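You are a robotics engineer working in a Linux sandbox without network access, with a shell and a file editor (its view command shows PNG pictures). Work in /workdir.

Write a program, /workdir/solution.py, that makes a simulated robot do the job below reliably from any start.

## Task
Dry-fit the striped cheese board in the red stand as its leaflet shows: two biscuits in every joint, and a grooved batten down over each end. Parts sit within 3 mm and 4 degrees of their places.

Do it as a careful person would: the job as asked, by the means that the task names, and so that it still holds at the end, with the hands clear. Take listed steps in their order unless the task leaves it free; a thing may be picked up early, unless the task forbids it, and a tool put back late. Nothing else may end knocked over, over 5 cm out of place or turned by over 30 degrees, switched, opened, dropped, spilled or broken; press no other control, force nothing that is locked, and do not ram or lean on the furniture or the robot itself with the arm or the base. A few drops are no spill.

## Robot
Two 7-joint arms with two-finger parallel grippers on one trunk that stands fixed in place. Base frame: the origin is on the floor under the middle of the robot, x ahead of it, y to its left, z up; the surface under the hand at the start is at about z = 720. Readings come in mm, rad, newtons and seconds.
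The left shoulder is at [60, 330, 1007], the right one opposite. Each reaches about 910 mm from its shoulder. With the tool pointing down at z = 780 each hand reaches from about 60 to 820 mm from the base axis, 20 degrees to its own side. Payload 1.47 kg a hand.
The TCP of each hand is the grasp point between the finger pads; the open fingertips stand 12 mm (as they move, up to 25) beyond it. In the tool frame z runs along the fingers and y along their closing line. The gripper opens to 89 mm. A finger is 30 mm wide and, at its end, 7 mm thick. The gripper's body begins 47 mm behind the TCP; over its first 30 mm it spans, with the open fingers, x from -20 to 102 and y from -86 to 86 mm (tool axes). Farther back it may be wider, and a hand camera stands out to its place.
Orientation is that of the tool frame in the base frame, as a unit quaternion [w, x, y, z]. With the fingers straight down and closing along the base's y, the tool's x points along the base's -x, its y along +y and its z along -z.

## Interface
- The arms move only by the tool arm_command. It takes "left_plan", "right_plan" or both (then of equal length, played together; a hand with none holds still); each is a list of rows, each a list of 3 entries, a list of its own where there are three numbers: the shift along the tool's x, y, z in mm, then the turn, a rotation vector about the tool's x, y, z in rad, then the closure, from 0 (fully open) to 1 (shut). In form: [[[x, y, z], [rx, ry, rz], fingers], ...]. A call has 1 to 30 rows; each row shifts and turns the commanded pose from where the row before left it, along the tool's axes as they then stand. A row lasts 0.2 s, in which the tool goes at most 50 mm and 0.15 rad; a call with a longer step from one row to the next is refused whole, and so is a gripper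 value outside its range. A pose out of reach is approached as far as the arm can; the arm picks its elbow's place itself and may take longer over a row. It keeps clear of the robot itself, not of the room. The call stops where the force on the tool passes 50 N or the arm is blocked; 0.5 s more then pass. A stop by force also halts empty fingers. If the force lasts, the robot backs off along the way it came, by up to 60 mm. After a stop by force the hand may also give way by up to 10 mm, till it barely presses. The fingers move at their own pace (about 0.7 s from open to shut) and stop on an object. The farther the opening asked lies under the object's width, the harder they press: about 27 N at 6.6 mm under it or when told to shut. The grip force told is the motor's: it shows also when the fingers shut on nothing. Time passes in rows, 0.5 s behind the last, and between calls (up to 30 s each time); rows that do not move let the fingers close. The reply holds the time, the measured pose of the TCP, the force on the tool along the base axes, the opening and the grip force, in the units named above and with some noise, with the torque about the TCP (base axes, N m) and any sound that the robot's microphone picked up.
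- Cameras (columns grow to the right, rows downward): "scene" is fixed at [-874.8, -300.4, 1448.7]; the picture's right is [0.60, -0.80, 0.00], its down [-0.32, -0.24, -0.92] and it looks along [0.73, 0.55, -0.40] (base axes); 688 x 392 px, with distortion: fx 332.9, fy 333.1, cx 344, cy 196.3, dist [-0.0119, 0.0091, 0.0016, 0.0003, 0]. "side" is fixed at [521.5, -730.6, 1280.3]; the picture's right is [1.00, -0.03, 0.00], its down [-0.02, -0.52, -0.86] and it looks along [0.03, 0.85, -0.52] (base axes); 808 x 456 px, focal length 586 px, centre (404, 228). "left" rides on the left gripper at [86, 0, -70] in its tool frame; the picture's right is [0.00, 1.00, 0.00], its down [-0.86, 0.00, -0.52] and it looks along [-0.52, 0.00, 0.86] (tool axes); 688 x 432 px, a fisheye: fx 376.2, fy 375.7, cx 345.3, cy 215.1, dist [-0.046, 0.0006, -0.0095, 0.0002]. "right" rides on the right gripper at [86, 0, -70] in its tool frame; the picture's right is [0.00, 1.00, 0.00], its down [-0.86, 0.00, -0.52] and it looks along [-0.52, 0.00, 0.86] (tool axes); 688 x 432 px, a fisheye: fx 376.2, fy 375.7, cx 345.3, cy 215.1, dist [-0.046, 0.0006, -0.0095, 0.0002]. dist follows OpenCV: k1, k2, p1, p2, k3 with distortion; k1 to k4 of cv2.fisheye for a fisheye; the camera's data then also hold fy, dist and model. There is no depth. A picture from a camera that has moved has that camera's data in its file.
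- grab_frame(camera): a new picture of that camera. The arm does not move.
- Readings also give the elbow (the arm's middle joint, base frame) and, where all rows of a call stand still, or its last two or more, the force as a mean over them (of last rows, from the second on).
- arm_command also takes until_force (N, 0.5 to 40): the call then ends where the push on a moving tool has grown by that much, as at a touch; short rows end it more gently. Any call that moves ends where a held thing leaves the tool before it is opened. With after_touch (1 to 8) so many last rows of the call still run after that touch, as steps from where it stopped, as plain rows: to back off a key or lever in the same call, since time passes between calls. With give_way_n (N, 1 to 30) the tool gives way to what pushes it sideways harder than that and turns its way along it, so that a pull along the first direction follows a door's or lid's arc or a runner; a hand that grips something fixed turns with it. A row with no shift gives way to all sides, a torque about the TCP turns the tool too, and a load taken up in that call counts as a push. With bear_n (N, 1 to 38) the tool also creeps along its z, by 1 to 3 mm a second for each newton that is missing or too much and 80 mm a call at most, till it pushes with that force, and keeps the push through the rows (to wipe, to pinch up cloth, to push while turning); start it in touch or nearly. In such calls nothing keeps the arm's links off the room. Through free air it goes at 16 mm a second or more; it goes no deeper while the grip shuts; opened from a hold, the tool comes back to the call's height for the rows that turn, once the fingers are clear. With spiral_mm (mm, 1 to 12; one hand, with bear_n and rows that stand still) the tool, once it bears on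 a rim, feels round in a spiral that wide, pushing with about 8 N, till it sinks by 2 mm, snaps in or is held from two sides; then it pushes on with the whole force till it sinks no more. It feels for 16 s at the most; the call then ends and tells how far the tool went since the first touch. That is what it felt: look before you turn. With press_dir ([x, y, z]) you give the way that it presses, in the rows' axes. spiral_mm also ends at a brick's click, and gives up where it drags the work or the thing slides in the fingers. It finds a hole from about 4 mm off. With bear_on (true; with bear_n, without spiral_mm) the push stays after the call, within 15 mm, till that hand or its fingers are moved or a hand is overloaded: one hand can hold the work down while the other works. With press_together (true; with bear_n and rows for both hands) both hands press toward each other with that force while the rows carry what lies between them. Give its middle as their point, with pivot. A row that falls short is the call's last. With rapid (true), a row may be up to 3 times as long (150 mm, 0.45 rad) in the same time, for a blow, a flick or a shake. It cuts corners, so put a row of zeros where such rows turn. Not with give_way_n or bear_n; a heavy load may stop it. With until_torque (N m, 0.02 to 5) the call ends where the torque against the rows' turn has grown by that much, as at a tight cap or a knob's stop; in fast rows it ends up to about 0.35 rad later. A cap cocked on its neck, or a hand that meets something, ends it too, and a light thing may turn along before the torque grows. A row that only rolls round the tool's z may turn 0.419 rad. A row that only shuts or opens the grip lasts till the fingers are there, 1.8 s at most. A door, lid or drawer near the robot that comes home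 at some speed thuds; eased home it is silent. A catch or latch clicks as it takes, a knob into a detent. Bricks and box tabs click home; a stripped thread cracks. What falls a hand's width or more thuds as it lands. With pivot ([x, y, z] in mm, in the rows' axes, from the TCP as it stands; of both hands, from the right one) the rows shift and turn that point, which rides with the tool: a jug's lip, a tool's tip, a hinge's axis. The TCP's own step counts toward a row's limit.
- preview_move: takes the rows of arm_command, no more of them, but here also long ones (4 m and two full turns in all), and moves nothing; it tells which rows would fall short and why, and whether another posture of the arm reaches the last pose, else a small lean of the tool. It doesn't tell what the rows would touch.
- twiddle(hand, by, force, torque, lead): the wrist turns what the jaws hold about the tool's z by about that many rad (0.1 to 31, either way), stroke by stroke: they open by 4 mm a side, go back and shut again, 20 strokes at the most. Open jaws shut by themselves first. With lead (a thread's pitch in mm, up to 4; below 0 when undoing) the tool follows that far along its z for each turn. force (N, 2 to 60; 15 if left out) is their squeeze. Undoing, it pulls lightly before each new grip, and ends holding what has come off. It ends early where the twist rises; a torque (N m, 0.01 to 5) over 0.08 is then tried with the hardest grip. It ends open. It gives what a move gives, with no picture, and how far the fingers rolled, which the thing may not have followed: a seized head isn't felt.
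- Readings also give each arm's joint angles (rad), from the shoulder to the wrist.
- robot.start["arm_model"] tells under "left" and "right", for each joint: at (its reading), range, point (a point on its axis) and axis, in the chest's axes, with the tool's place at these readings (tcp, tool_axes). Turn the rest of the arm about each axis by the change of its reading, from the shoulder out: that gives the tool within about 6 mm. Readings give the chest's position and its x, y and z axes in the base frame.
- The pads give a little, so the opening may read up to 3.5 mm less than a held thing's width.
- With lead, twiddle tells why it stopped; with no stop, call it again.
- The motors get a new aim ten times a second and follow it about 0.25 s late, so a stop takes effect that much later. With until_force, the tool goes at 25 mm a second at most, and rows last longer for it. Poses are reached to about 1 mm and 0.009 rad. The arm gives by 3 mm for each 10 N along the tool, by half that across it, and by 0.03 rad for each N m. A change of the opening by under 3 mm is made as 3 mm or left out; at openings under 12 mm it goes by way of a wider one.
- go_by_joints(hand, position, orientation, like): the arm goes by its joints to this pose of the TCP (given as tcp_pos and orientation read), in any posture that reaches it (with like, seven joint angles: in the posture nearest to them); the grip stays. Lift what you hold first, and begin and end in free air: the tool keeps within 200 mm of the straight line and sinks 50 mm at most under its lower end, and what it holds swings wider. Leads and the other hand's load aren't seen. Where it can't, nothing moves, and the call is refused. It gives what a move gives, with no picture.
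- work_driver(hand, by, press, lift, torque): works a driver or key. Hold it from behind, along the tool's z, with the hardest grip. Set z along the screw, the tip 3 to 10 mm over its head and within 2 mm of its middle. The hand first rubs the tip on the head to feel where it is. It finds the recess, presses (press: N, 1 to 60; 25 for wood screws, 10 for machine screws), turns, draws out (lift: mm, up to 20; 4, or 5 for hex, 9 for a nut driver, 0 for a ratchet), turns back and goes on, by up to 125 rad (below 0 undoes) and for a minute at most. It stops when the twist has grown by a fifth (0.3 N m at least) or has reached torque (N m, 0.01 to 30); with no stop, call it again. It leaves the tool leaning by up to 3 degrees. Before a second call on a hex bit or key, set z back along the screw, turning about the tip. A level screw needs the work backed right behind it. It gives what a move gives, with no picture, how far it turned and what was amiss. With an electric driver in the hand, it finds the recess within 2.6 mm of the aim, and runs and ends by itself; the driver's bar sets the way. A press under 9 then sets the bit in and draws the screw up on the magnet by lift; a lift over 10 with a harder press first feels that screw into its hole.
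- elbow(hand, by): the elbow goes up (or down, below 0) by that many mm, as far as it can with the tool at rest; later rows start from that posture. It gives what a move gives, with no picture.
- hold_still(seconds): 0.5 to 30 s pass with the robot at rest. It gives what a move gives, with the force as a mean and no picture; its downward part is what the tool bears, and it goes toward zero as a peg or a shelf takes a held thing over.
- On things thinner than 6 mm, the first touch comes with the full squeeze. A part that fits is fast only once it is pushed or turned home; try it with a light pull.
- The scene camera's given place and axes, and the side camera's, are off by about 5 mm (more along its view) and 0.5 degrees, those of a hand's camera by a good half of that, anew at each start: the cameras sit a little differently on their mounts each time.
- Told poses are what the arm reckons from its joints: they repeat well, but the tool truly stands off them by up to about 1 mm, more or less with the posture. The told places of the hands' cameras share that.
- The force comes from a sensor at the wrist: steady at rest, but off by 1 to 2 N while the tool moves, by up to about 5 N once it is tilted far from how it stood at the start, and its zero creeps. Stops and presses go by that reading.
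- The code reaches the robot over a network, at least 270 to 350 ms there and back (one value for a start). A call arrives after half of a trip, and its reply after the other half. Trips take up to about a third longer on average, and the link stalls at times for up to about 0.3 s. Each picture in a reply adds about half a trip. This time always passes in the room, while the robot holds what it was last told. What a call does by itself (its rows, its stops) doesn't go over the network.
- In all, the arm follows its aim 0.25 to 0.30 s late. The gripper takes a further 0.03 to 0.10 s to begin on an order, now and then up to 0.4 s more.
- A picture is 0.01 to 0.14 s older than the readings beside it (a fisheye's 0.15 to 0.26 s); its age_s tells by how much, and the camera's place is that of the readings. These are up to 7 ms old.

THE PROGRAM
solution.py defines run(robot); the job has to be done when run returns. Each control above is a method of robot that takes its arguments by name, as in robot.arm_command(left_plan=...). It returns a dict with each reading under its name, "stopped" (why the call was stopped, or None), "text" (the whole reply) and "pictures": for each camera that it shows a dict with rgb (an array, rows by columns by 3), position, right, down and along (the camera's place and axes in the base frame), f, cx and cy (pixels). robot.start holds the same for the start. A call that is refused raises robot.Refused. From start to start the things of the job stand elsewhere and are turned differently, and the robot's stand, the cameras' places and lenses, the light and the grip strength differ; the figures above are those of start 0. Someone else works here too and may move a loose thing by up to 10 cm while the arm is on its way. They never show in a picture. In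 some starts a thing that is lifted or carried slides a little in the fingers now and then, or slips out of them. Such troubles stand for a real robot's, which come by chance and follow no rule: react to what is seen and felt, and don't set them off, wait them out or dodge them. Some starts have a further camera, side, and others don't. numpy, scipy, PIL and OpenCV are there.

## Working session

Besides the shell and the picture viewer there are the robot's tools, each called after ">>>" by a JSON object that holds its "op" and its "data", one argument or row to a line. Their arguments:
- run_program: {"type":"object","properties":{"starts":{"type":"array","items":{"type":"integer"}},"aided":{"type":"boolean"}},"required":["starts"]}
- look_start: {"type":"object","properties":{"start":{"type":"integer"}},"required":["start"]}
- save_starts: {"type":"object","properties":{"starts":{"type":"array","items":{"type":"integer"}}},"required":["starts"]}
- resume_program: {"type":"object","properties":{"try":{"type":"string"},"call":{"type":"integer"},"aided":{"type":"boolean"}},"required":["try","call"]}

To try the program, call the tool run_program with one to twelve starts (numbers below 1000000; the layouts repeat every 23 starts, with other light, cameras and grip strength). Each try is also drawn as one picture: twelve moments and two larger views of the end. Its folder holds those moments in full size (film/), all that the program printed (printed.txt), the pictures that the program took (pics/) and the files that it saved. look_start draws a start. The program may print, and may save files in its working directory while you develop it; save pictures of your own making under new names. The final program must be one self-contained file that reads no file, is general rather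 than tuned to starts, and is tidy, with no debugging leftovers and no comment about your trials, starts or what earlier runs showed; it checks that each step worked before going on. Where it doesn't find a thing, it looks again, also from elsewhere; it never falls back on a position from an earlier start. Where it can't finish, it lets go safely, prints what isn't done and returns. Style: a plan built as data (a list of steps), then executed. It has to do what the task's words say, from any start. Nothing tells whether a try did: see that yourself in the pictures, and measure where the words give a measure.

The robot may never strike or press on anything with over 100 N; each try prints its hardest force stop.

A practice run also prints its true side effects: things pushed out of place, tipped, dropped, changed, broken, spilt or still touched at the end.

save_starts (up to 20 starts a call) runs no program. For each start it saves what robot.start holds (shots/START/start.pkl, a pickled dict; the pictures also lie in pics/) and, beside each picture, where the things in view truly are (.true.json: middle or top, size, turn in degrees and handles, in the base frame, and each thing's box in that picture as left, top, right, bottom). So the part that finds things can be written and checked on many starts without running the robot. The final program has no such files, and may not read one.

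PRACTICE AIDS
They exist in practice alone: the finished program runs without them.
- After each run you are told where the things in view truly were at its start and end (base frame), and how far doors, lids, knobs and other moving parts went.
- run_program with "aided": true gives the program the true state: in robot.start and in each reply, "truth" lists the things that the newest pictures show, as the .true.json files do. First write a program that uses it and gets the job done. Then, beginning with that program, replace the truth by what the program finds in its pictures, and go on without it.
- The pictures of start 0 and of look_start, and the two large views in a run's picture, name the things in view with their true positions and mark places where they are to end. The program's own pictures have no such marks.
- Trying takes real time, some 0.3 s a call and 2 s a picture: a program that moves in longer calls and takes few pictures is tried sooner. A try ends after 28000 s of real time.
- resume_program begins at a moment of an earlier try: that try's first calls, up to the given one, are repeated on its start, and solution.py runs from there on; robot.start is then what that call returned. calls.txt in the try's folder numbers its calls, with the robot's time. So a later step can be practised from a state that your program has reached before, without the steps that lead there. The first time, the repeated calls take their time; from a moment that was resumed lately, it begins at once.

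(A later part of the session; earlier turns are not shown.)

```bash
cd /workdir && ls && ls dev src && wc -l src/*.py && cat src/00_head.py src/10_camera.py src/12_edges.py
```

```text
dev
pics
runs
shots
solution.py
src
start0
survey.py
dev:
all.sh
build.sh
crops.py
env.py
fake.py
fits.py
foff.npy
h.py
held.py
kin.py
lay0.pkl
lay1.pkl
lay10.pkl
lay11.pkl
lay12.pkl
lay13.pkl
lay14.pkl
lay15.pkl
lay16.pkl
lay17.pkl
lay18.pkl
lay19.pkl
lay2.pkl
lay20.pkl
lay21.pkl
lay22.pkl
lay3.pkl
lay4.pkl
lay5.pkl
lay6.pkl
lay7.pkl
lay8.pkl
lay9.pkl
lib.py
mklay.py
mont.py
old_find.py
raw.py
rect.py
src_v0
src_v1
src_v2
src_v3
stat.py
t1.py
t10.py
t11.py
t12.py
t13.py
t14.py
t15.py
t16.py
t2.py
t3.py
t4.py
t5.py
t6.py
t7.py
t8.py
t9.py
x1.py
x2.py
x3.py
x4.py
x5.py
x6.py
x7.py
xbase.py

src:
00_head.py
10_camera.py
12_edges.py
14_gripper.py
16_parts.py
20_find.py
28_arm.py
30_hand.py
40_plan.py
50_job.py
   36 src/00_head.py
  139 src/10_camera.py
  244 src/12_edges.py
   50 src/14_gripper.py
   74 src/16_parts.py
  237 src/20_find.py
   44 src/28_arm.py
  248 src/30_hand.py
  174 src/40_plan.py
  408 src/50_job.py
 1654 total
"""Dry-fits the striped cheese board in the red stand. Lengths are in mm, angles in rad unless named in degrees."""

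import contextlib
import copy
import functools
import itertools
import math
from dataclasses import dataclass

import cv2
import numpy as np
from scipy.ndimage import distance_transform_edt, gaussian_filter1d, map_coordinates, minimum_filter1d
from scipy.optimize import least_squares
from scipy.spatial.transform import Rotation

UP = np.array([0.0, 0.0, 1.0])

# The kit. A part's own axes start in its middle and run, as it sits in the board, along the board, across it and up.
# A batten's x points out of its groove.
BENCH_Z = 720.0
STAND = np.array([260.0, 70.0, 20.0])
POCKET_DEPTH = 12.0
STAVE = np.array([180.0, 18.0, 34.0])
TONGUE = np.array([8.0, 5.0])
SLOT_OFFSET = 48.0
BISCUIT = np.array([56.0, 4.0, 23.0])
BISCUIT_RACKED_Z = BENCH_Z + 17.3
RACK = np.array([158.0, 158.0, 11.0])
BATTEN = np.array([26.0, 18.0, 170.0])
GROOVE = np.array([10.2, 10.0])  # at the ends, where it flares
LIP_CHAMFER = 1.3
BATTEN_PLAY = 0.7
BATTEN_RACKED_Z = BENCH_Z + 91.0
HOLDER = np.array([154.0, 50.0, 26.0])
HOLDER_Z = BENCH_Z + HOLDER[2]

# ---------------------------------------------------------------- poses, boxes and pictures

def turn(vector):
    return Rotation.from_rotvec(vector).as_matrix()


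def turn_between(a, b):
    """Rotation vector, in base axes, that takes orientation a to b."""
    return Rotation.from_matrix(b @ a.T).as_rotvec()


class Pose:
    """A rigid frame: origin p and axes R (as columns)."""

    def __init__(self, p=(0, 0, 0), R=None):
        self.p = np.array(p, float)
        self.R = np.eye(3) if R is None else np.array(R, float)

    @staticmethod
    def level(p, yaw):
        return Pose(p, turn([0, 0, yaw]))

    @property
    def yaw(self):
        return math.atan2(self.R[1, 0], self.R[0, 0])

    def __mul__(self, other):
        return Pose(self.p + self.R @ other.p, self.R @ other.R)

    def inverse(self):
        return Pose(-self.R.T @ self.p, self.R.T)

    def to_base(self, points):
        return np.asarray(points, float) @ self.R.T + self.p

    def to_local(self, points):
        return (np.asarray(points, float) - self.p) @ self.R

    def nudged(self, step):
        """Shifted and turned by six numbers in its own axes."""
        return self * Pose(step[:3], turn(step[3:]))

    def shifted(self, by):
        return Pose(self.p + by, self.R)

    def raised(self, height):
        return self.shifted(UP * height)

    def half_turned(self, axis=2):
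        return self * Pose(R=np.diag(np.where(np.arange(3) == axis, 1.0, -1.0)))


def squared(pose, z):
    """A pose brought to this height, with the axis that is nearest to the vertical set upright."""
    axis = pose.R[:, np.abs(pose.R[2]).argmax()]
    return Pose([*pose.p[:2], z], turn(np.cross(axis * np.sign(axis[2]), UP)) @ pose.R)


@dataclass
class Box:
    pose: Pose
    half: np.ndarray

    @staticmethod
    def between(low, high):
        return Box(Pose(np.add(low, high) / 2), np.abs(np.subtract(high, low)) / 2)

    def carried(self, frame):
        return Box(frame * self.pose, self.half)

    def grown(self, by):
        return Box(self.pose, self.half + by)

    def distance(self, points):
        """Distance of points from the surface, below zero inside."""
        beyond = np.abs(self.pose.to_local(points)) - self.half
        return np.linalg.norm(np.maximum(beyond, 0), axis=-1) + np.minimum(beyond.max(-1), 0)

    def points(self, spacing):
        """Points over the surface."""
        axes = [np.linspace(-h, h, int(2 * h / spacing) + 2) for h in self.half]
        grid = np.stack(np.meshgrid(*axes), -1).reshape(-1, 3)
        return self.pose.to_base(grid[np.any(np.abs(grid) > self.half - 1e-6, axis=1)])

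    def corners(self):
        return self.points(np.inf)

    def split(self, longest):
        counts = np.ceil(2 * self.half / longest).astype(int)
        half = self.half / counts
        return [Box(self.pose * Pose((2 * np.array(index) + 1) * half - self.half), half)
                for index in np.ndindex(*counts)]

    def gap(self, other):
        return min(a.distance([*b.points(6.0), b.pose.p]).min() for a, b in ((self, other), (other, self)))


class View:
    """One picture of a hand's fisheye camera and the place it was taken from."""

    def __init__(self, picture, camera):
        self.rgb = np.asarray(picture["rgb"], np.float32)
        self.focal = np.array([picture["f"], picture["fy"]])
        self.centre = np.array([picture["cx"], picture["cy"]])
        self.dist = picture["dist"]
        self.camera = camera
        self.clear = np.full(self.rgb.shape[:2], np.inf, np.float32)  # how far each line of sight is free

    def project(self, points, camera=None):
        local = (camera or self.camera).to_local(points)
        radius = np.hypot(local[..., 0], local[..., 1]) + 1e-9
        angle = np.minimum(np.arctan2(radius, local[..., 2]), 1.4)
        scale = angle * np.polyval([*self.dist[::-1], 1.0], angle * angle) / radius
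        return self.centre + self.focal * local[..., :2] * scale[..., None]

    def sample(self, points):
        """Colours at base-frame points, and whether each is in the picture and not covered."""
        pixels = self.project(points).astype(np.float32)
        flat = pixels.reshape(-1, pixels.shape[-2], 2)
        colours = cv2.remap(self.rgb, flat, None, cv2.INTER_LINEAR, borderMode=cv2.BORDER_REPLICATE)
        clear = cv2.remap(self.clear, flat, None, cv2.INTER_NEAREST, borderValue=0.0).reshape(pixels.shape[:-1])
        inside = np.linalg.norm(pixels - self.centre, axis=-1) < 0.95 * self.focal[0]
        return colours.reshape(*clear.shape, 3), inside & (np.linalg.norm(points - self.camera.p, axis=-1) < clear)

    def uncovered(self):
        view = copy.copy(self)
        view.clear = np.full_like(self.clear, np.inf)
        return view

    def behind(self, boxes):
        """The same picture without what these boxes cover."""
        view = copy.copy(self)
        for piece in itertools.chain(*[box.split(30.0) for box in boxes]):
            outline = cv2.convexHull(np.round(self.project(piece.corners())).astype(np.int32))
            cover = cv2.fillConvexPoly(np.full_like(self.clear, np.inf), outline, float(piece.distance(self.camera.p)))
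            view.clear = np.minimum(view.clear, cover)
        return view


# ---------------------------------------------------------------- fitting shapes to the edges in pictures

EDGE_NOISE = 0.25  # pixels


def facing(pieces, eye):
    """Edge pieces (middle, half span, outward direction) with that direction made square to the line of sight."""
    normal = np.cross(pieces[:, 1], pieces[:, 0] - eye)
    normal /= np.linalg.norm(normal, axis=1, keepdims=True)
    normal *= np.where(np.sum(normal * pieces[:, 2], axis=1) < 0, -1.0, 1.0)[:, None]
    return np.stack([pieces[:, 0], pieces[:, 1], normal], axis=1)


def cut_edge(start, end, count, *directions):
    """An edge as short pieces: rows of middle, half span and the directions given."""
    ends = np.linspace(start, end, count + 1)
    return [[(a + b) / 2, (b - a) / 2, *directions] for a, b in zip(ends, ends[1:])]


class Shape:
    """A prism: its section runs anticlockwise in the first two of the axes named, and piece tells how long the
    pieces of its edges are along each of its own axes."""

    def __init__(self, size, section, axes, piece):
        self.half = np.array(size, float) / 2
        rise = UP * self.half[axes[2]]
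        corners = np.array([[*point, 0.0] for point in section])
        sides = np.roll(corners, -1, axis=0) - corners
        sides /= np.linalg.norm(sides, axis=1, keepdims=True)
        normals = np.cross(sides, UP)
        sharp = np.sum(sides * np.roll(sides, 1, axis=0), axis=1) < 0.8
        pieces = []
        for i, (corner, side, normal) in enumerate(zip(corners, sides, normals)):
            j = (i + 1) % len(corners)
            start, end = corner + side * sharp[i], corners[j] - side * sharp[j]
            for way in (1, -1):
                count = math.ceil(np.linalg.norm(end - start) / piece[axes[np.abs(side).argmax()]])
                pieces += cut_edge(start + way * rise, end + way * rise, count, normal, way * UP)
            if sharp[i] and np.cross(sides[i - 1], side)[2] > 0:
                count = math.ceil(2 * rise[2] / piece[axes[2]])
                pieces += cut_edge(corner - rise + UP, corner + rise - UP, count, normal, normals[i - 1])
        self.pieces = np.array(pieces)[..., np.argsort(axes)]

    def box(self, pose):
        return Box(pose, self.half)

    def only(self, wanted):
        """The shape with just those edge pieces whose middles pass a test."""
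        shape = copy.copy(self)
        shape.pieces = self.pieces[wanted(*self.pieces[:, 0].T)]
        return shape

    def edges(self, view, pose, floor):
        """The pieces that border a face turned to the camera and lie above the floor."""
        eye = pose.to_local(view.camera.p)
        middle, span, first, second = self.pieces.transpose(1, 0, 2)
        sight = (eye - middle) / np.linalg.norm(eye - middle, axis=1, keepdims=True)
        shown = np.maximum(np.sum(first * sight, axis=1), np.sum(second * sight, axis=1)) > 0.2
        shown &= pose.to_base(middle)[:, 2] > floor
        return facing(np.stack([middle, span, first + second], axis=1)[shown], eye)


def both_ends(half_section):
    return [*half_section, *[(-u, -v) for u, v in half_section]]


def stave_section():
    (x, y), (tip, tongue) = STAVE[:2] / 2, (STAVE[0] / 2 + TONGUE[0], TONGUE[1] / 2)
    return both_ends([(x, -y), (x, -tongue), (tip, -tongue), (tip, tongue), (x, tongue), (x, y)])


def biscuit_section():
    x, z = BISCUIT[[0, 2]] / 2
    radius = (x * x + z * z) / (2 * z)
    angles = np.linspace(1, -1, 9)[:-1] * math.asin(x / radius)
    return both_ends([(radius * math.sin(a), radius * math.cos(a) + z - radius) for a in angles])


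def batten_section():
    (x, y), lip, floor, groove = BATTEN[:2] / 2, BATTEN[0] / 2 - LIP_CHAMFER, BATTEN[0] / 2 - GROOVE[0], GROOVE[1] / 2
    return [(lip, y), (-x, y), (-x, -y), (lip, -y), (lip, -groove), (floor, -groove), (floor, groove), (lip, groove)]


STAND_SHAPE = Shape(STAND, both_ends([STAND[:2] * (0.5, -0.5), STAND[:2] / 2]), (0, 1, 2), (20.0, 9.0, 20.0))
STAVE_SHAPE = Shape(STAVE + [2 * TONGUE[0], 0, 0], stave_section(), (0, 1, 2), (12.0, 2.5, 12.0))
BISCUIT_SHAPE = Shape(BISCUIT, biscuit_section(), (0, 2, 1), (10.0, 4.0, 10.0))
BATTEN_SHAPE = Shape(BATTEN, batten_section(), (0, 1, 2), (4.5, 4.5, 12.0))
BATTEN_END = BATTEN_SHAPE.only(lambda x, y, z: (z > BATTEN[2] / 2 - 1) & ((x < 1 - BATTEN[0] / 2) | (abs(y) > BATTEN[1] / 2 - 1)))


class Profiles:
    """Colour contrast across each edge piece, as a function of the offset from it."""

    STEP = 0.15

    def __init__(self, view, pose, pieces, reach, brighter_outside=False):
        self.view, self.pieces = view, pieces
        self.middle = pose.to_base(pieces[:, 0])
        span, self.normal = pieces[:, 1] @ pose.R.T, pieces[:, 2] @ pose.R.T
        margin = 8
        count = int(reach / self.STEP) + margin
        offsets = np.arange(-count, count + 1) * self.STEP
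        along = np.linspace(-0.92, 0.92, 13)
        points = (self.middle[:, None, None] + along[:, None, None] * span[:, None, None]
                  + offsets[:, None] * self.normal[:, None, None])
        colours, seen = view.sample(points)
        slope = gaussian_filter1d(colours.mean(1), 2.5, axis=1, order=1) / self.STEP
        contrast = np.maximum(slope.sum(2), 0) / 1.7 if brighter_outside else np.linalg.norm(slope, axis=2)
        self.seen = minimum_filter1d(seen.all(1), 9, axis=1)[:, margin:-margin]
        self.contrast = contrast[:, margin:-margin] * self.seen
        self.offsets = offsets[margin:-margin]

    def support(self, shifts):
        """How well the pieces lie on edges when they are offset by each row of shifts."""
        value = np.log1p(self.contrast / 6.0)
        index = np.clip(np.round((shifts - self.offsets[0]) / self.STEP).astype(int), 0, len(self.offsets) - 1)
        return value[np.arange(len(value)), index].sum(-1)

    def peaks(self, least=3.0):
        """The pieces that show an edge, and the pixel at which each shows it."""
        c = self.contrast
        is_peak = np.zeros(c.shape, bool)
        is_peak[:, 1:-1] = ((c[:, 1:-1] >= c[:, :-2]) & (c[:, 1:-1] > c[:, 2:])
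                            & self.seen[:, :-2] & self.seen[:, 2:])
        weighted = c * is_peak * np.exp(-(self.offsets / self.offsets[-1]) ** 2)
        rows = np.flatnonzero(weighted.max(1) > least)
        best = weighted[rows].argmax(1)
        before, top, after = (c[rows, best + k] for k in (-1, 0, 1))
        offset = self.offsets[best] + self.STEP * 0.5 * (before - after) / (before - 2 * top + after - 1e-9)
        return self.pieces[rows], self.view.project(self.middle[rows] + offset[:, None] * self.normal[rows])

    def in_sight(self):
        return self.pieces[self.seen[:, len(self.offsets) // 2]]


def edge_gaps(view, camera, pose, pieces, pixels):
    """Distance in pixels by which found edges lie outside the projected pieces."""
    middle = pieces[:, 0]
    a, b, c = view.project(pose.to_base([middle, middle + 0.05 * pieces[:, 1], middle + 0.2 * pieces[:, 2]]), camera)
    across = (b - a)[:, ::-1] * [1, -1]
    across /= np.linalg.norm(across, axis=1, keepdims=True) + 1e-12
    across *= np.sign(np.sum(across * (c - a), axis=1))[:, None]
    return np.sum(across * (pixels - a), axis=1)


def solve(gaps, leeway):
    """Robust least squares: the parameters, each held near zero by its leeway, that close the gaps."""
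    leeway = np.asarray(leeway, float)

    def residuals(x):
        gap = gaps(x * leeway) / EDGE_NOISE
        return np.concatenate([np.sign(gap) * 2.0 * np.sqrt(np.log1p(gap * gap / 4.0) + 1e-12), x])

    plain = least_squares(lambda x: np.concatenate([gaps(x * leeway) / EDGE_NOISE, x]),
                          np.zeros(len(leeway)), loss="soft_l1", f_scale=2.0, max_nfev=25).x
    return least_squares(residuals, plain, max_nfev=25).x * leeway


def best_step(sights, pose, slack, size):
    """Coarse search, within the slack, for the shift and turn with most edge support."""
    counts = np.minimum(np.ceil(slack / np.repeat([0.6, 0.6 / size], 3)), [45, 20, 20, 20, 20, 20]).astype(int)
    steps = np.stack(np.meshgrid(*[np.linspace(-s, s, 2 * n + 1) for s, n in zip(slack, counts)]), -1).reshape(-1, 6)
    score = -0.3 * np.sum((steps / np.maximum(slack, 1e-9)) ** 2, axis=1)
    for view, pieces in sights:
        effect = np.hstack([pieces[:, 2], np.cross(pieces[:, 0], pieces[:, 2])])
        score += Profiles(view, pose, pieces, (np.abs(effect) @ slack).max() + 1.0).support(steps @ effect.T)
    return steps[score.argmax()]


def locate(views, shape, guess, slack, leeway, floor=BENCH_Z + 2, whole=True):
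    """Moves a guessed pose onto the edges seen.

    Slack is how far to search and leeway how far the guess is trusted, as shifts and turns in its own axes.
    Returns the pose and the share of the edges in sight that were found, lengthwise or crosswise, whichever is less.
    Unless the whole pose is asked for, the ends may be out of sight.
    """
    def sights(pose):
        pairs = [(view, shape.edges(view, pose, floor)) for view in views]
        return [(view, pieces) for view, pieces in pairs if len(pieces)]

    slack = np.array(slack, float)
    step = best_step(sights(guess), guess, slack, shape.half.max())
    for reach in (1.5, 1.2, 0.9):
        pose, searched = guess.nudged(step), step * (slack > 0)
        profiles = [Profiles(view, pose, pieces, reach) for view, pieces in sights(pose)]
        found = [(profile.view, *profile.peaks()) for profile in profiles]
        if not found:
            return guess, 0.0

        def gaps(x):
            moved = guess.nudged(searched + x[:6])
            return np.concatenate([edge_gaps(view, view.camera, moved, pieces, pixels) - x[6]
                                   for view, pieces, pixels in found])

        change = solve(gaps, [*leeway, 0.2])
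        step = searched + change[:6]
    matched = np.concatenate([pieces for _, pieces, _ in found])[np.abs(gaps(change)) < 1.2]
    in_sight = np.concatenate([profile.in_sight() for profile in profiles])
    found, sought = (np.bincount(np.abs(pieces[:, 1, 0]) > 1e-6, minlength=2) for pieces in (matched, in_sight))
    crosswise, lengthwise = found / np.maximum(sought, 1)
    if not whole and (crosswise < 0.4 or sought[0] < 2):
        return guess.nudged(step * [0, 1, 1, 1, 1, 1]), lengthwise * (sought[1] > 5)
    return guess.nudged(step), min(crosswise, lengthwise)


def best_fit(fits):
    return max(fits, key=lambda fit: fit[1])


def edge_strength(views, shape, pose, floor=BENCH_Z + 2):
    """How sharply the pictures show the edges of a thing at this pose."""
    sights = [(view, shape.edges(view, pose, floor)) for view in views]
    return sum(np.log1p(Profiles(view, pose, pieces, 0.45).contrast.max(1) / 6.0).sum() for view, pieces in sights if len(pieces))


def locate_resting(views, shape, guess, shift, twist, floor=BENCH_Z + 2, whole=True):
    """Locates a thing that rests at a known height and may only be shifted, and twisted about the vertical."""
    upright = np.abs(guess.R[2]) > 0.7
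    slack = [*np.where(upright, 0.0, shift), *np.where(upright, twist, 0.0)]
    leeway = [*np.where(upright, 1.0, 2.0), *np.where(upright, max(twist, 0.004) / 2, 0.002)]
    return locate(views, shape, guess, slack, leeway, floor, whole)


def locate_top(views, shape, guess, shift, twist, whole=True):
    """Locates a resting thing by the edges of its top alone."""
    return locate_resting(views, shape, guess, shift, twist, shape.box(guess).corners()[:, 2].max() - 6.0, whole)


def locate_held(view, shape, expected):
    """Locates a gripped thing, which can only have slid or turned in the plane of the finger pads. The camera sees
    just the tip of a biscuit and the upper end of a batten."""
    if shape is BISCUIT_SHAPE:
        pose, share = locate([view], shape, expected, [8, 0, 0, 0, 0, 0], [4, 0.5, 0.3, 0.003, 0.003, 0.005])
        return pose if share > 0.4 else expected, 1.0
    if shape is BATTEN_SHAPE:
        views, guesses = [view.uncovered()], [expected.raised(-drop) for drop in range(0, 50, 8)]
        fits = [locate(views, BATTEN_END, guess, [8, 0, 4, 0, 0, 0], [4, 0.5, 4, 0.002, 0.002, 0.01]) for guess in guesses]
        return max(fits, key=lambda fit: edge_strength(views, BATTEN_END, fit[0]))
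    pose, share = locate([view], shape, expected, [3, 0, 0, 0, 0, 0], [2, 0.5, 0.3, 0.003, 0.003, 0.005])
    if share > 0.6 and abs(expected.to_local(pose.p)[0]) < 1.2:
        return expected, share
    return locate([view], shape, expected, [10, 0, 6, 0, 0.06, 0], [5, 0.5, 4, 0.003, 0.04, 0.005], whole=False)
```

```bash
cd /workdir && cat src/14_gripper.py src/16_parts.py src/20_find.py
```

```text
# ---------------------------------------------------------------- the gripper and its camera

FULL_OPENING = 89.0
FINGER_REACH = 24.5  # from the TCP to the fingertips, nearly shut
FINGER_WIDTH = 30.0
CAMERA_TILT = math.radians(31.1)
NOMINAL_MOUNT = Pose([86, 0, -70], turn([0, -CAMERA_TILT, 0]) @ turn([0, 0, math.pi / 2]))
BODY = [Box.between((-25, -56, -100), (35, 56, -45)), Box.between((-40, -42, -200), (40, 42, -90)),
        Box.between((30, -16, -100), (112, 16, -62)), Box.between((-55, -55, -300), (55, 55, -200))]


def finger_boxes(opening):
    """The fingers and their links in tool axes."""
    tip, x, y = FINGER_REACH - 14.0 * (opening / FULL_OPENING) ** 2.2, FINGER_WIDTH / 2, opening / 2
    stages = [(7.5, tip - 20, tip), (13.5, tip - 45, tip - 16), (28.0, tip - 62, tip - 40), (53.0 - 0.25 * y, -80, -38)]
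    return [Box.between((-x, side * y, low), (x, side * (y + thickness), high))
            for thickness, low, high in stages for side in (1, -1)]


def open_finger_edges():
    """What the camera sees of the fully open fingers against the background, in tool axes."""
    lines = [((15, 47.3, 10.2), (15, 50.8, 10.2), 1, (0, 0, 1)),
             ((11, 44.4, 10.2), (-9, 44.4, 10.1), 3, (0, 0, 1)),
             ((-14.25, 44.4, 5), (-14.25, 44.4, -20), 4, (-1, 0, 0)),
             ((15, 52.1, 8.5), (15, 52.1, -5), 2, (0, 1, 0)),
             ((15, 53.1, -9), (15, 53.15, -27), 3, (0, 1, 0)),
             ((9, 65.2, -36.8), (9, 71.5, -43.1), 2, (0, 0.74, 0.67))]
    pieces = facing(np.array([piece for line in lines for piece in cut_edge(*line)]), NOMINAL_MOUNT.p)
    return np.concatenate([pieces, pieces * [1, -1, 1]])


def calibrate_mount(pictures):
    """Where the camera truly sits on the hand, from the open fingers, and the share of their edges found."""
    view, edges = View(pictures[0], NOMINAL_MOUNT), open_finger_edges()
    view.rgb = np.mean([picture["rgb"] for picture in pictures], axis=0, dtype=np.float32)
    across = np.arange(-7, 7.1, 0.4)
    grid = np.stack(np.meshgrid(across, across, np.arange(-8, 8.1, 1.0)), -1).reshape(-1, 3)
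    score = Profiles(view, Pose(), edges, 10.0, brighter_outside=True).support(-grid @ NOMINAL_MOUNT.R.T @ edges[:, 2].T)
    view.camera = NOMINAL_MOUNT.nudged([*grid[score.argmax()], 0, 0, 0])
    for reach in (1.5, 0.9):
        pieces, pixels = Profiles(view, Pose(), edges, reach, brighter_outside=True).peaks(2.0)

        def gaps(x):
            return edge_gaps(view, NOMINAL_MOUNT.nudged(x[:6]), Pose(), pieces, pixels) - x[6]

        step = solve(gaps, [3, 3, 4, 0.005, 0.005, 0.005, 0.2])
        view.camera = NOMINAL_MOUNT.nudged(step[:6])
    return view.camera, np.sum(np.abs(gaps(step)) < 0.8) / len(edges)


# ---------------------------------------------------------------- the parts and the leaflet

@dataclass(eq=False)
class Kind:
    """A kind of part and how it is handled."""
    name: str
    wood: str
    shape: Shape
    symmetries: tuple  # the axes about which a half turn leaves it the same
    leans: tuple  # of the tool toward its far end, in degrees, best first
    spots: tuple  # for the fingertips, best first: how far along it and how far down its sides
    slack_axis: int  # about which it may be tilted a little as it goes in
    travel: float  # how far it goes down into its joint
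    push: float  # the force that seats it, in N


def stave_kind(name, wood, symmetries):
    spots = tuple((along, 19.0) for along in (0, -15, 15, -30, 30, -45))
    return Kind(name, wood, STAVE_SHAPE, symmetries, (38, 44, 50, 56, 30), spots, 0, POCKET_DEPTH, 8.0)


BOTTOM_STAVE = stave_kind("slotted walnut stave", "walnut", (2,))
TOP_STAVE = stave_kind("plain walnut stave", "walnut", (2,))
MAPLE_STAVE = stave_kind("maple stave", "maple", (0, 1, 2))
CHERRY_STAVE = stave_kind("cherry stave", "cherry", (0, 1, 2))
OVAL_BISCUIT = Kind("biscuit", "beech", BISCUIT_SHAPE, (0, 1, 2), (40, 46, 52, 58, 32, 24), ((3, 9.0),),
                    0, BISCUIT[2] / 2, 4.0)
GROOVED_BATTEN = Kind("batten", "oak", BATTEN_SHAPE, (0,), (42, 36, 48, 54, 30, 60, 68), ((-2, 48), (-2, 60), (-2, 72)),
                      2, BATTEN[2], 8.0)


@dataclass(eq=False)
class Part:
    kind: Kind
    pose: Pose
    free: bool = False  # on the bare bench, and not in a rack, holder or joint

    @property
    def box(self):
        return self.kind.shape.box(self.pose)

    @property
    def floor(self):
        """The height from which it is in sight."""
        return 2.0 + (BENCH_Z if self.free else HOLDER_Z if self.kind is GROOVED_BATTEN else BENCH_Z + RACK[2] - 1.0)

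    def carried(self, frame):
        return Part(self.kind, frame * self.pose)

    def twins(self):
        """The poses in which it would look the same."""
        return [self.pose, *[self.pose.half_turned(axis) for axis in self.kind.symmetries]]


@dataclass(eq=False)
class Step:
    """One step of the leaflet: a part, at its place in the stand's axes."""
    name: str
    part: Part


def leaflet_steps():
    steps, floor = [], STAND[2] / 2 - POCKET_DEPTH
    for level, kind in enumerate((BOTTOM_STAVE, MAPLE_STAVE, CHERRY_STAVE, MAPLE_STAVE, TOP_STAVE)):
        joint = floor + level * STAVE[2]
        for end, way in (("left", 1), ("right", -1)) if level else ():
            steps.append(Step(f"{end} biscuit of joint {level}", Part(OVAL_BISCUIT, Pose([way * SLOT_OFFSET, 0, joint]))))
        steps.append(Step(f"stave {level + 1}, the {kind.name}", Part(kind, Pose([0, 0, joint + STAVE[2] / 2]))))
    batten = Pose([-(STAVE[0] + BATTEN[0]) / 2 - BATTEN_PLAY, 0, floor + BATTEN[2] / 2])
    for end, yaw in (("right", 0.0), ("left", math.pi)):
        steps.append(Step(f"{end} batten", Part(GROOVED_BATTEN, Pose(R=turn(UP * yaw)) * batten)))
    return steps


# ---------------------------------------------------------------- finding things on the bench

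ALL_YAWS = np.radians(np.arange(0.0, 180.0, 3.0))


def chroma(colours):
    """Redness and blueness, free of brightness."""
    logs = np.log(np.asarray(colours) + 6.0)
    return np.stack([logs[..., 0] - logs[..., 1], logs[..., 2] - logs[..., 1]], -1)


class PlanView:
    """The bench as seen from straight above, resampled from one picture at chosen heights."""

    PITCH = 2.0
    X = np.arange(440.0, 960.0, PITCH)
    Y = np.arange(-620.0, 660.0, PITCH)

    def __init__(self, view):
        self.view = view
        colours, seen = self.at(BENCH_Z)
        tints = chroma(colours)
        near = seen & ((self.X > 500) & (self.X < 840))[:, None] & (np.abs(self.Y) < 400)
        green = near & (tints.sum(-1) < np.percentile(tints.sum(-1)[near], 60)) & (tints[..., 0] < 0.05)
        green &= np.linalg.norm(tints - np.median(tints[green], axis=0), axis=-1) < 0.1
        self.bench = np.median(colours[green], axis=0)

    def at(self, z):
        colours, seen = self.view.sample(self.grid(z))
        return cv2.GaussianBlur(colours, (0, 0), 0.6), seen

    def tints(self, z):
        """Redness, blueness and brightness against the bench, and where they are seen."""
        colours, seen = self.at(z)
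        shift = chroma(colours) - chroma(self.bench)
        return shift[..., 0], shift[..., 1], colours.sum(-1) / self.bench.sum(), seen

    @classmethod
    def grid(cls, z):
        x, y = np.meshgrid(cls.X, cls.Y, indexing="ij")
        return np.stack([x, y, np.full_like(x, z)], -1)

    @classmethod
    def place(cls, row, column):
        return np.array([cls.X[0] + row * cls.PITCH, cls.Y[0] + column * cls.PITCH])


def ramp(value, low, high):
    return np.clip((value - low) / (high - low), 0.0, 1.0)


# How much a colour, given as redness, blueness and brightness against the bench, looks like each material.
MATERIALS = {
    "maple": lambda r, b, v: ramp(v, 1.04, 1.2) * ramp(r, 0.38, 0.3),
    "cherry": lambda r, b, v: ramp(r, 0.25, 0.33) * ramp(b, -0.14, -0.21) * ramp(v, 0.4, 0.55),
    "walnut": lambda r, b, v: ramp(r, 0.22, 0.3) * ramp(r, 0.72, 0.6) * ramp(b, -0.26, -0.18) * ramp(v, 1.1, 0.95),
    "red": lambda r, b, v: ramp(r, 0.5, 0.65) * ramp(b, -0.2, -0.1),
    "blue": lambda r, b, v: ramp(b, 0.15, 0.28) * ramp(v, 1.0, 0.85) * ramp(r, 0.25, 0.15),
    "beech": lambda r, b, v: ramp(r - b, 0.1, 0.35),
    "oak": lambda r, b, v: ramp(r, 0.18, 0.26) * ramp(b, -0.08, -0.16),
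    "not bench": lambda r, b, v: np.maximum(ramp(np.hypot(r, b), 0.06, 0.12), ramp(v, 1.15, 1.27)),
}


def material_map(plans, material, z):
    """How far the pictures that see a place at this height agree on the material there."""
    total, count = 0.0, 0.0
    for plan in plans:
        *tints, seen = plan.tints(z)
        total, count = total + MATERIALS[material](*tints) * seen, count + seen
    return (total / np.maximum(count, 1)).astype(np.float32)


def column_map(plans, material, heights):
    """Where the material may stand through all of these heights: no picture shows anything else there."""
    column, count = 1.0, 0
    for plan, z in itertools.product(plans, heights):
        *tints, seen = plan.tints(z)
        column, count = np.minimum(column, np.where(seen, MATERIALS[material](*tints), 1.0)), count + seen
    return (column * (count >= len(heights))).astype(np.float32)


def find_bars(image, length, width, count, yaws, least=0.3):
    """The best separate places (score, xy, yaw) of a bar of this size in a plan image."""
    flank = 7.0
    half = int((math.hypot(length, width) / 2 + flank) / PlanView.PITCH) + 1
    x, y = np.mgrid[-half:half + 1, -half:half + 1] * PlanView.PITCH
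    scores = []
    for yaw in yaws:
        along, across = np.abs(x * math.cos(yaw) + y * math.sin(yaw)), np.abs(y * math.cos(yaw) - x * math.sin(yaw))
        outside = np.maximum(along - length / 2, across - width / 2)
        core, rim = ramp(outside, 0.5, -1.5), ramp(outside, 0.5, 2.5) * (outside < flank)
        kernel = (core / core.sum() - rim / rim.sum()).astype(np.float32)
        scores.append(cv2.filter2D(image, -1, kernel, borderType=cv2.BORDER_CONSTANT))
    best, which = np.max(scores, axis=0), np.argmax(scores, axis=0)
    bars = []
    while len(bars) < count and best.max() > least:
        cell = np.unravel_index(best.argmax(), best.shape)
        xy, yaw = PlanView.place(*cell), yaws[which[cell]]
        bars.append((float(best[cell]), xy, yaw))
        local = Pose.level([*xy, 0], yaw).to_local(PlanView.grid(0.0))
        best[(np.abs(local[..., 0]) < 0.75 * length + 8) & (np.abs(local[..., 1]) < width + 6)] = 0
    return bars


def slot_contrast(view, stave):
    """How much darker a stave's top is where its slots would be; None if that isn't in view."""
    along = np.add.outer([-SLOT_OFFSET, SLOT_OFFSET], np.linspace(-20, 20, 12)).ravel()
    lines = [[[x, y, STAVE[2] / 2] for x in along] for y in (-5.5, -1.2, 0, 1.2, 5.5)]
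    colours, seen = view.sample(stave.to_base(lines))
    if seen.all(0).sum() < 8:
        return None
    level = colours[:, seen.all(0)].sum(-1).mean(1)
    return 1.0 - level[1:4].min() / level[[0, 4]].mean()


def groove_contrast(views, batten):
    """How far the place of the groove in a batten's upper end differs in colour from the wood beside it."""
    patch = np.array([[x, y, BATTEN[2] / 2] for x in (-2, 0, 2) for y in (-2, 0, 2)])
    total = 0.0
    for view in views:
        colours, seen = view.sample(batten.to_base([patch + [(BATTEN[0] - GROOVE[0]) / 2, 0, 0], patch - [2, 0, 0]]))
        total += seen.all() * np.abs(np.diff(np.log(colours.mean(1) + 6.0), axis=0)).sum()
    return total


def locate_standing_batten(views, middle, shift):
    """Locates a batten that stands near a place, turned any way."""
    pose, share = best_fit(locate_resting(views, BATTEN_SHAPE, Pose.level(middle, yaw), shift, 0.3, HOLDER_Z + 2)
                           for yaw in ALL_YAWS[::10])
    return max((pose, pose.half_turned()), key=lambda way: groove_contrast(views, way)), share


class Survey:
    """What a few pictures from above show on the bench."""

    def __init__(self, views):
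        self.views, self.plans = views, [PlanView(view) for view in views]
        self.bare = np.zeros((len(PlanView.X), len(PlanView.Y)), bool)
        for plan in self.plans:
            *tints, seen = plan.tints(BENCH_Z)
            self.bare |= seen & (MATERIALS["not bench"](*tints) < 0.5)

    def bare_share(self, box, near, far):
        """How much bare bench there is between these distances from a box's footprint."""
        distance = box.distance(PlanView.grid(box.pose.p[2]))
        ring = (distance > near) & (distance < far)
        return self.bare[ring].sum() / max(ring.sum(), 1)

    def nearest_views(self, point):
        return sorted(self.views, key=lambda view: np.linalg.norm(view.camera.p - point))[:2]

    def refined(self, shape, guess):
        """A level thing's pose from the picture that shows its top best, and the share of its edges found."""
        pose, share = best_fit(locate_top([view], shape, guess, (22.0, 4.0, 4.0), 0.04) for view in self.nearest_views(guess.p))
        return Pose.level([*pose.p[:2], guess.p[2]], pose.yaw), share

    def stand(self):
        """The stand's pose, with its x to the robot's left."""
        image = material_map(self.plans, "red", BENCH_Z + STAND[2])
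        for _, xy, yaw in find_bars(image, *STAND[:2], 1, ALL_YAWS, least=0.5):
            pose, share = self.refined(STAND_SHAPE, Pose.level([*xy, BENCH_Z + STAND[2] / 2], yaw))
            if share > 0.5:
                return pose
        return None

    def rack(self):
        """The blue biscuit rack, as a box."""
        blue = (material_map(self.plans, "blue", BENCH_Z + RACK[2]) > 0.4).astype(np.uint8)
        blue = cv2.morphologyEx(blue, cv2.MORPH_CLOSE, np.ones((11, 11), np.uint8))
        blue = cv2.morphologyEx(blue, cv2.MORPH_OPEN, np.ones((25, 25), np.uint8))
        contours, _ = cv2.findContours(blue, cv2.RETR_EXTERNAL, cv2.CHAIN_APPROX_SIMPLE)
        contours = [c for c in contours if 0.5 < cv2.contourArea(c) * PlanView.PITCH ** 2 / RACK[:2].prod() < 1.5]
        if not contours:
            return None
        (column, row), _, degrees = cv2.minAreaRect(max(contours, key=cv2.contourArea))
        return Box(Pose.level([*PlanView.place(row, column), BENCH_Z + RACK[2] / 2], -math.radians(degrees)), RACK / 2)

    def staves(self, wanted, taken):
        """As many of the wanted kinds of stave as stand on edge on the bench, clear of the boxes taken."""
        z, bars, staves = BENCH_Z + STAVE[2], [], []
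        standing = column_map(self.plans, "not bench", (BENCH_Z + 2, z - 2))
        for wood in sorted({kind.wood for kind in wanted}):
            image = material_map(self.plans, wood, z) * standing
            bars += [(score, wood, Pose.level([*xy, z - STAVE[2] / 2], yaw))
                     for score, xy, yaw in find_bars(image, STAVE[0] + TONGUE[0], STAVE[1], 5, ALL_YAWS, least=0.4)]
        wanted = list(wanted)
        for _, wood, guess in sorted(bars, key=lambda bar: -bar[0]):
            box, kinds = STAVE_SHAPE.box(guess), [kind for kind in wanted if kind.wood == wood]
            if not kinds or self.bare_share(box, 5, 30) < 0.3 or any(box.gap(other) < -4 for other in taken):
                continue
            pose, _ = self.refined(STAVE_SHAPE, guess)
            contrasts = [slot_contrast(view, pose) for view in self.nearest_views(pose.p)]
            slots_up = next((contrast for contrast in contrasts if contrast is not None), 0.0) > 0.2
            kind = min(kinds, key=lambda k: (k is TOP_STAVE) == slots_up)
            upside_down = wood == "walnut" and (kind is TOP_STAVE) == slots_up
            staves.append(Part(kind, pose.half_turned(0) if upside_down else pose, free=True))
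            wanted.remove(kind)
            taken = [*taken, box]
        return staves

    def biscuits(self, rack, count):
        """The biscuits that stand in the rack."""
        inside = rack.grown([-3, -3, 9]).distance(PlanView.grid(rack.pose.p[2])) < 0
        image = (material_map(self.plans, "beech", BISCUIT_RACKED_Z + 4) * inside).astype(np.float32)
        yaws = rack.pose.yaw + np.array([0.0, math.pi / 2])
        return [Part(OVAL_BISCUIT, Pose.level([*xy, BISCUIT_RACKED_Z], yaw))
                for _, xy, yaw in find_bars(image, BISCUIT[0] - 4, BISCUIT[1] + 1, count, yaws, least=0.25)]

    def battens(self, count, holder, taken):
        """The battens that stand in their holder or on the bench."""
        image = column_map(self.plans, "oak", np.linspace(HOLDER_Z + 20, BENCH_Z + BATTEN[2] - 3, 5))
        battens = []
        for _, xy, _ in find_bars(image, *BATTEN[:2], 8, ALL_YAWS[::5], least=0.5):
            free = holder is not None and holder.distance([*xy, holder.pose.p[2]]) > 0
            guess = Part(GROOVED_BATTEN, Pose([*xy, BENCH_Z + BATTEN[2] / 2 if free else BATTEN_RACKED_Z]))
            apart = all(box.distance(guess.pose.p) > 20 for box in taken)
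            if len(battens) < count and apart and self.bare_share(guess.box, 30, 70) > 0.3:
                pose, share = locate_standing_batten(self.nearest_views(guess.pose.p), guess.pose.p, 3.0)
                if share > 0.45:
                    battens.append(Part(GROOVED_BATTEN, Pose.level(guess.pose.p, pose.yaw), free))
        return battens

    def parts(self, wanted, rack, holder, taken):
        """As many of the wanted parts as are to be seen."""
        return (self.staves([kind for kind in wanted if kind.shape is STAVE_SHAPE], taken)
                + self.biscuits(rack, wanted.count(OVAL_BISCUIT)) + self.battens(wanted.count(GROOVED_BATTEN), holder, taken))


def holder_of(battens):
    """The block in which two battens stand."""
    if len(battens) < 2:
        return None
    a, b = (batten.pose.p[:2] for batten in battens)
    return Box(Pose.level([*(a + b) / 2, HOLDER_Z - HOLDER[2] / 2], math.atan2(*(b - a)[::-1])), HOLDER / 2)
```

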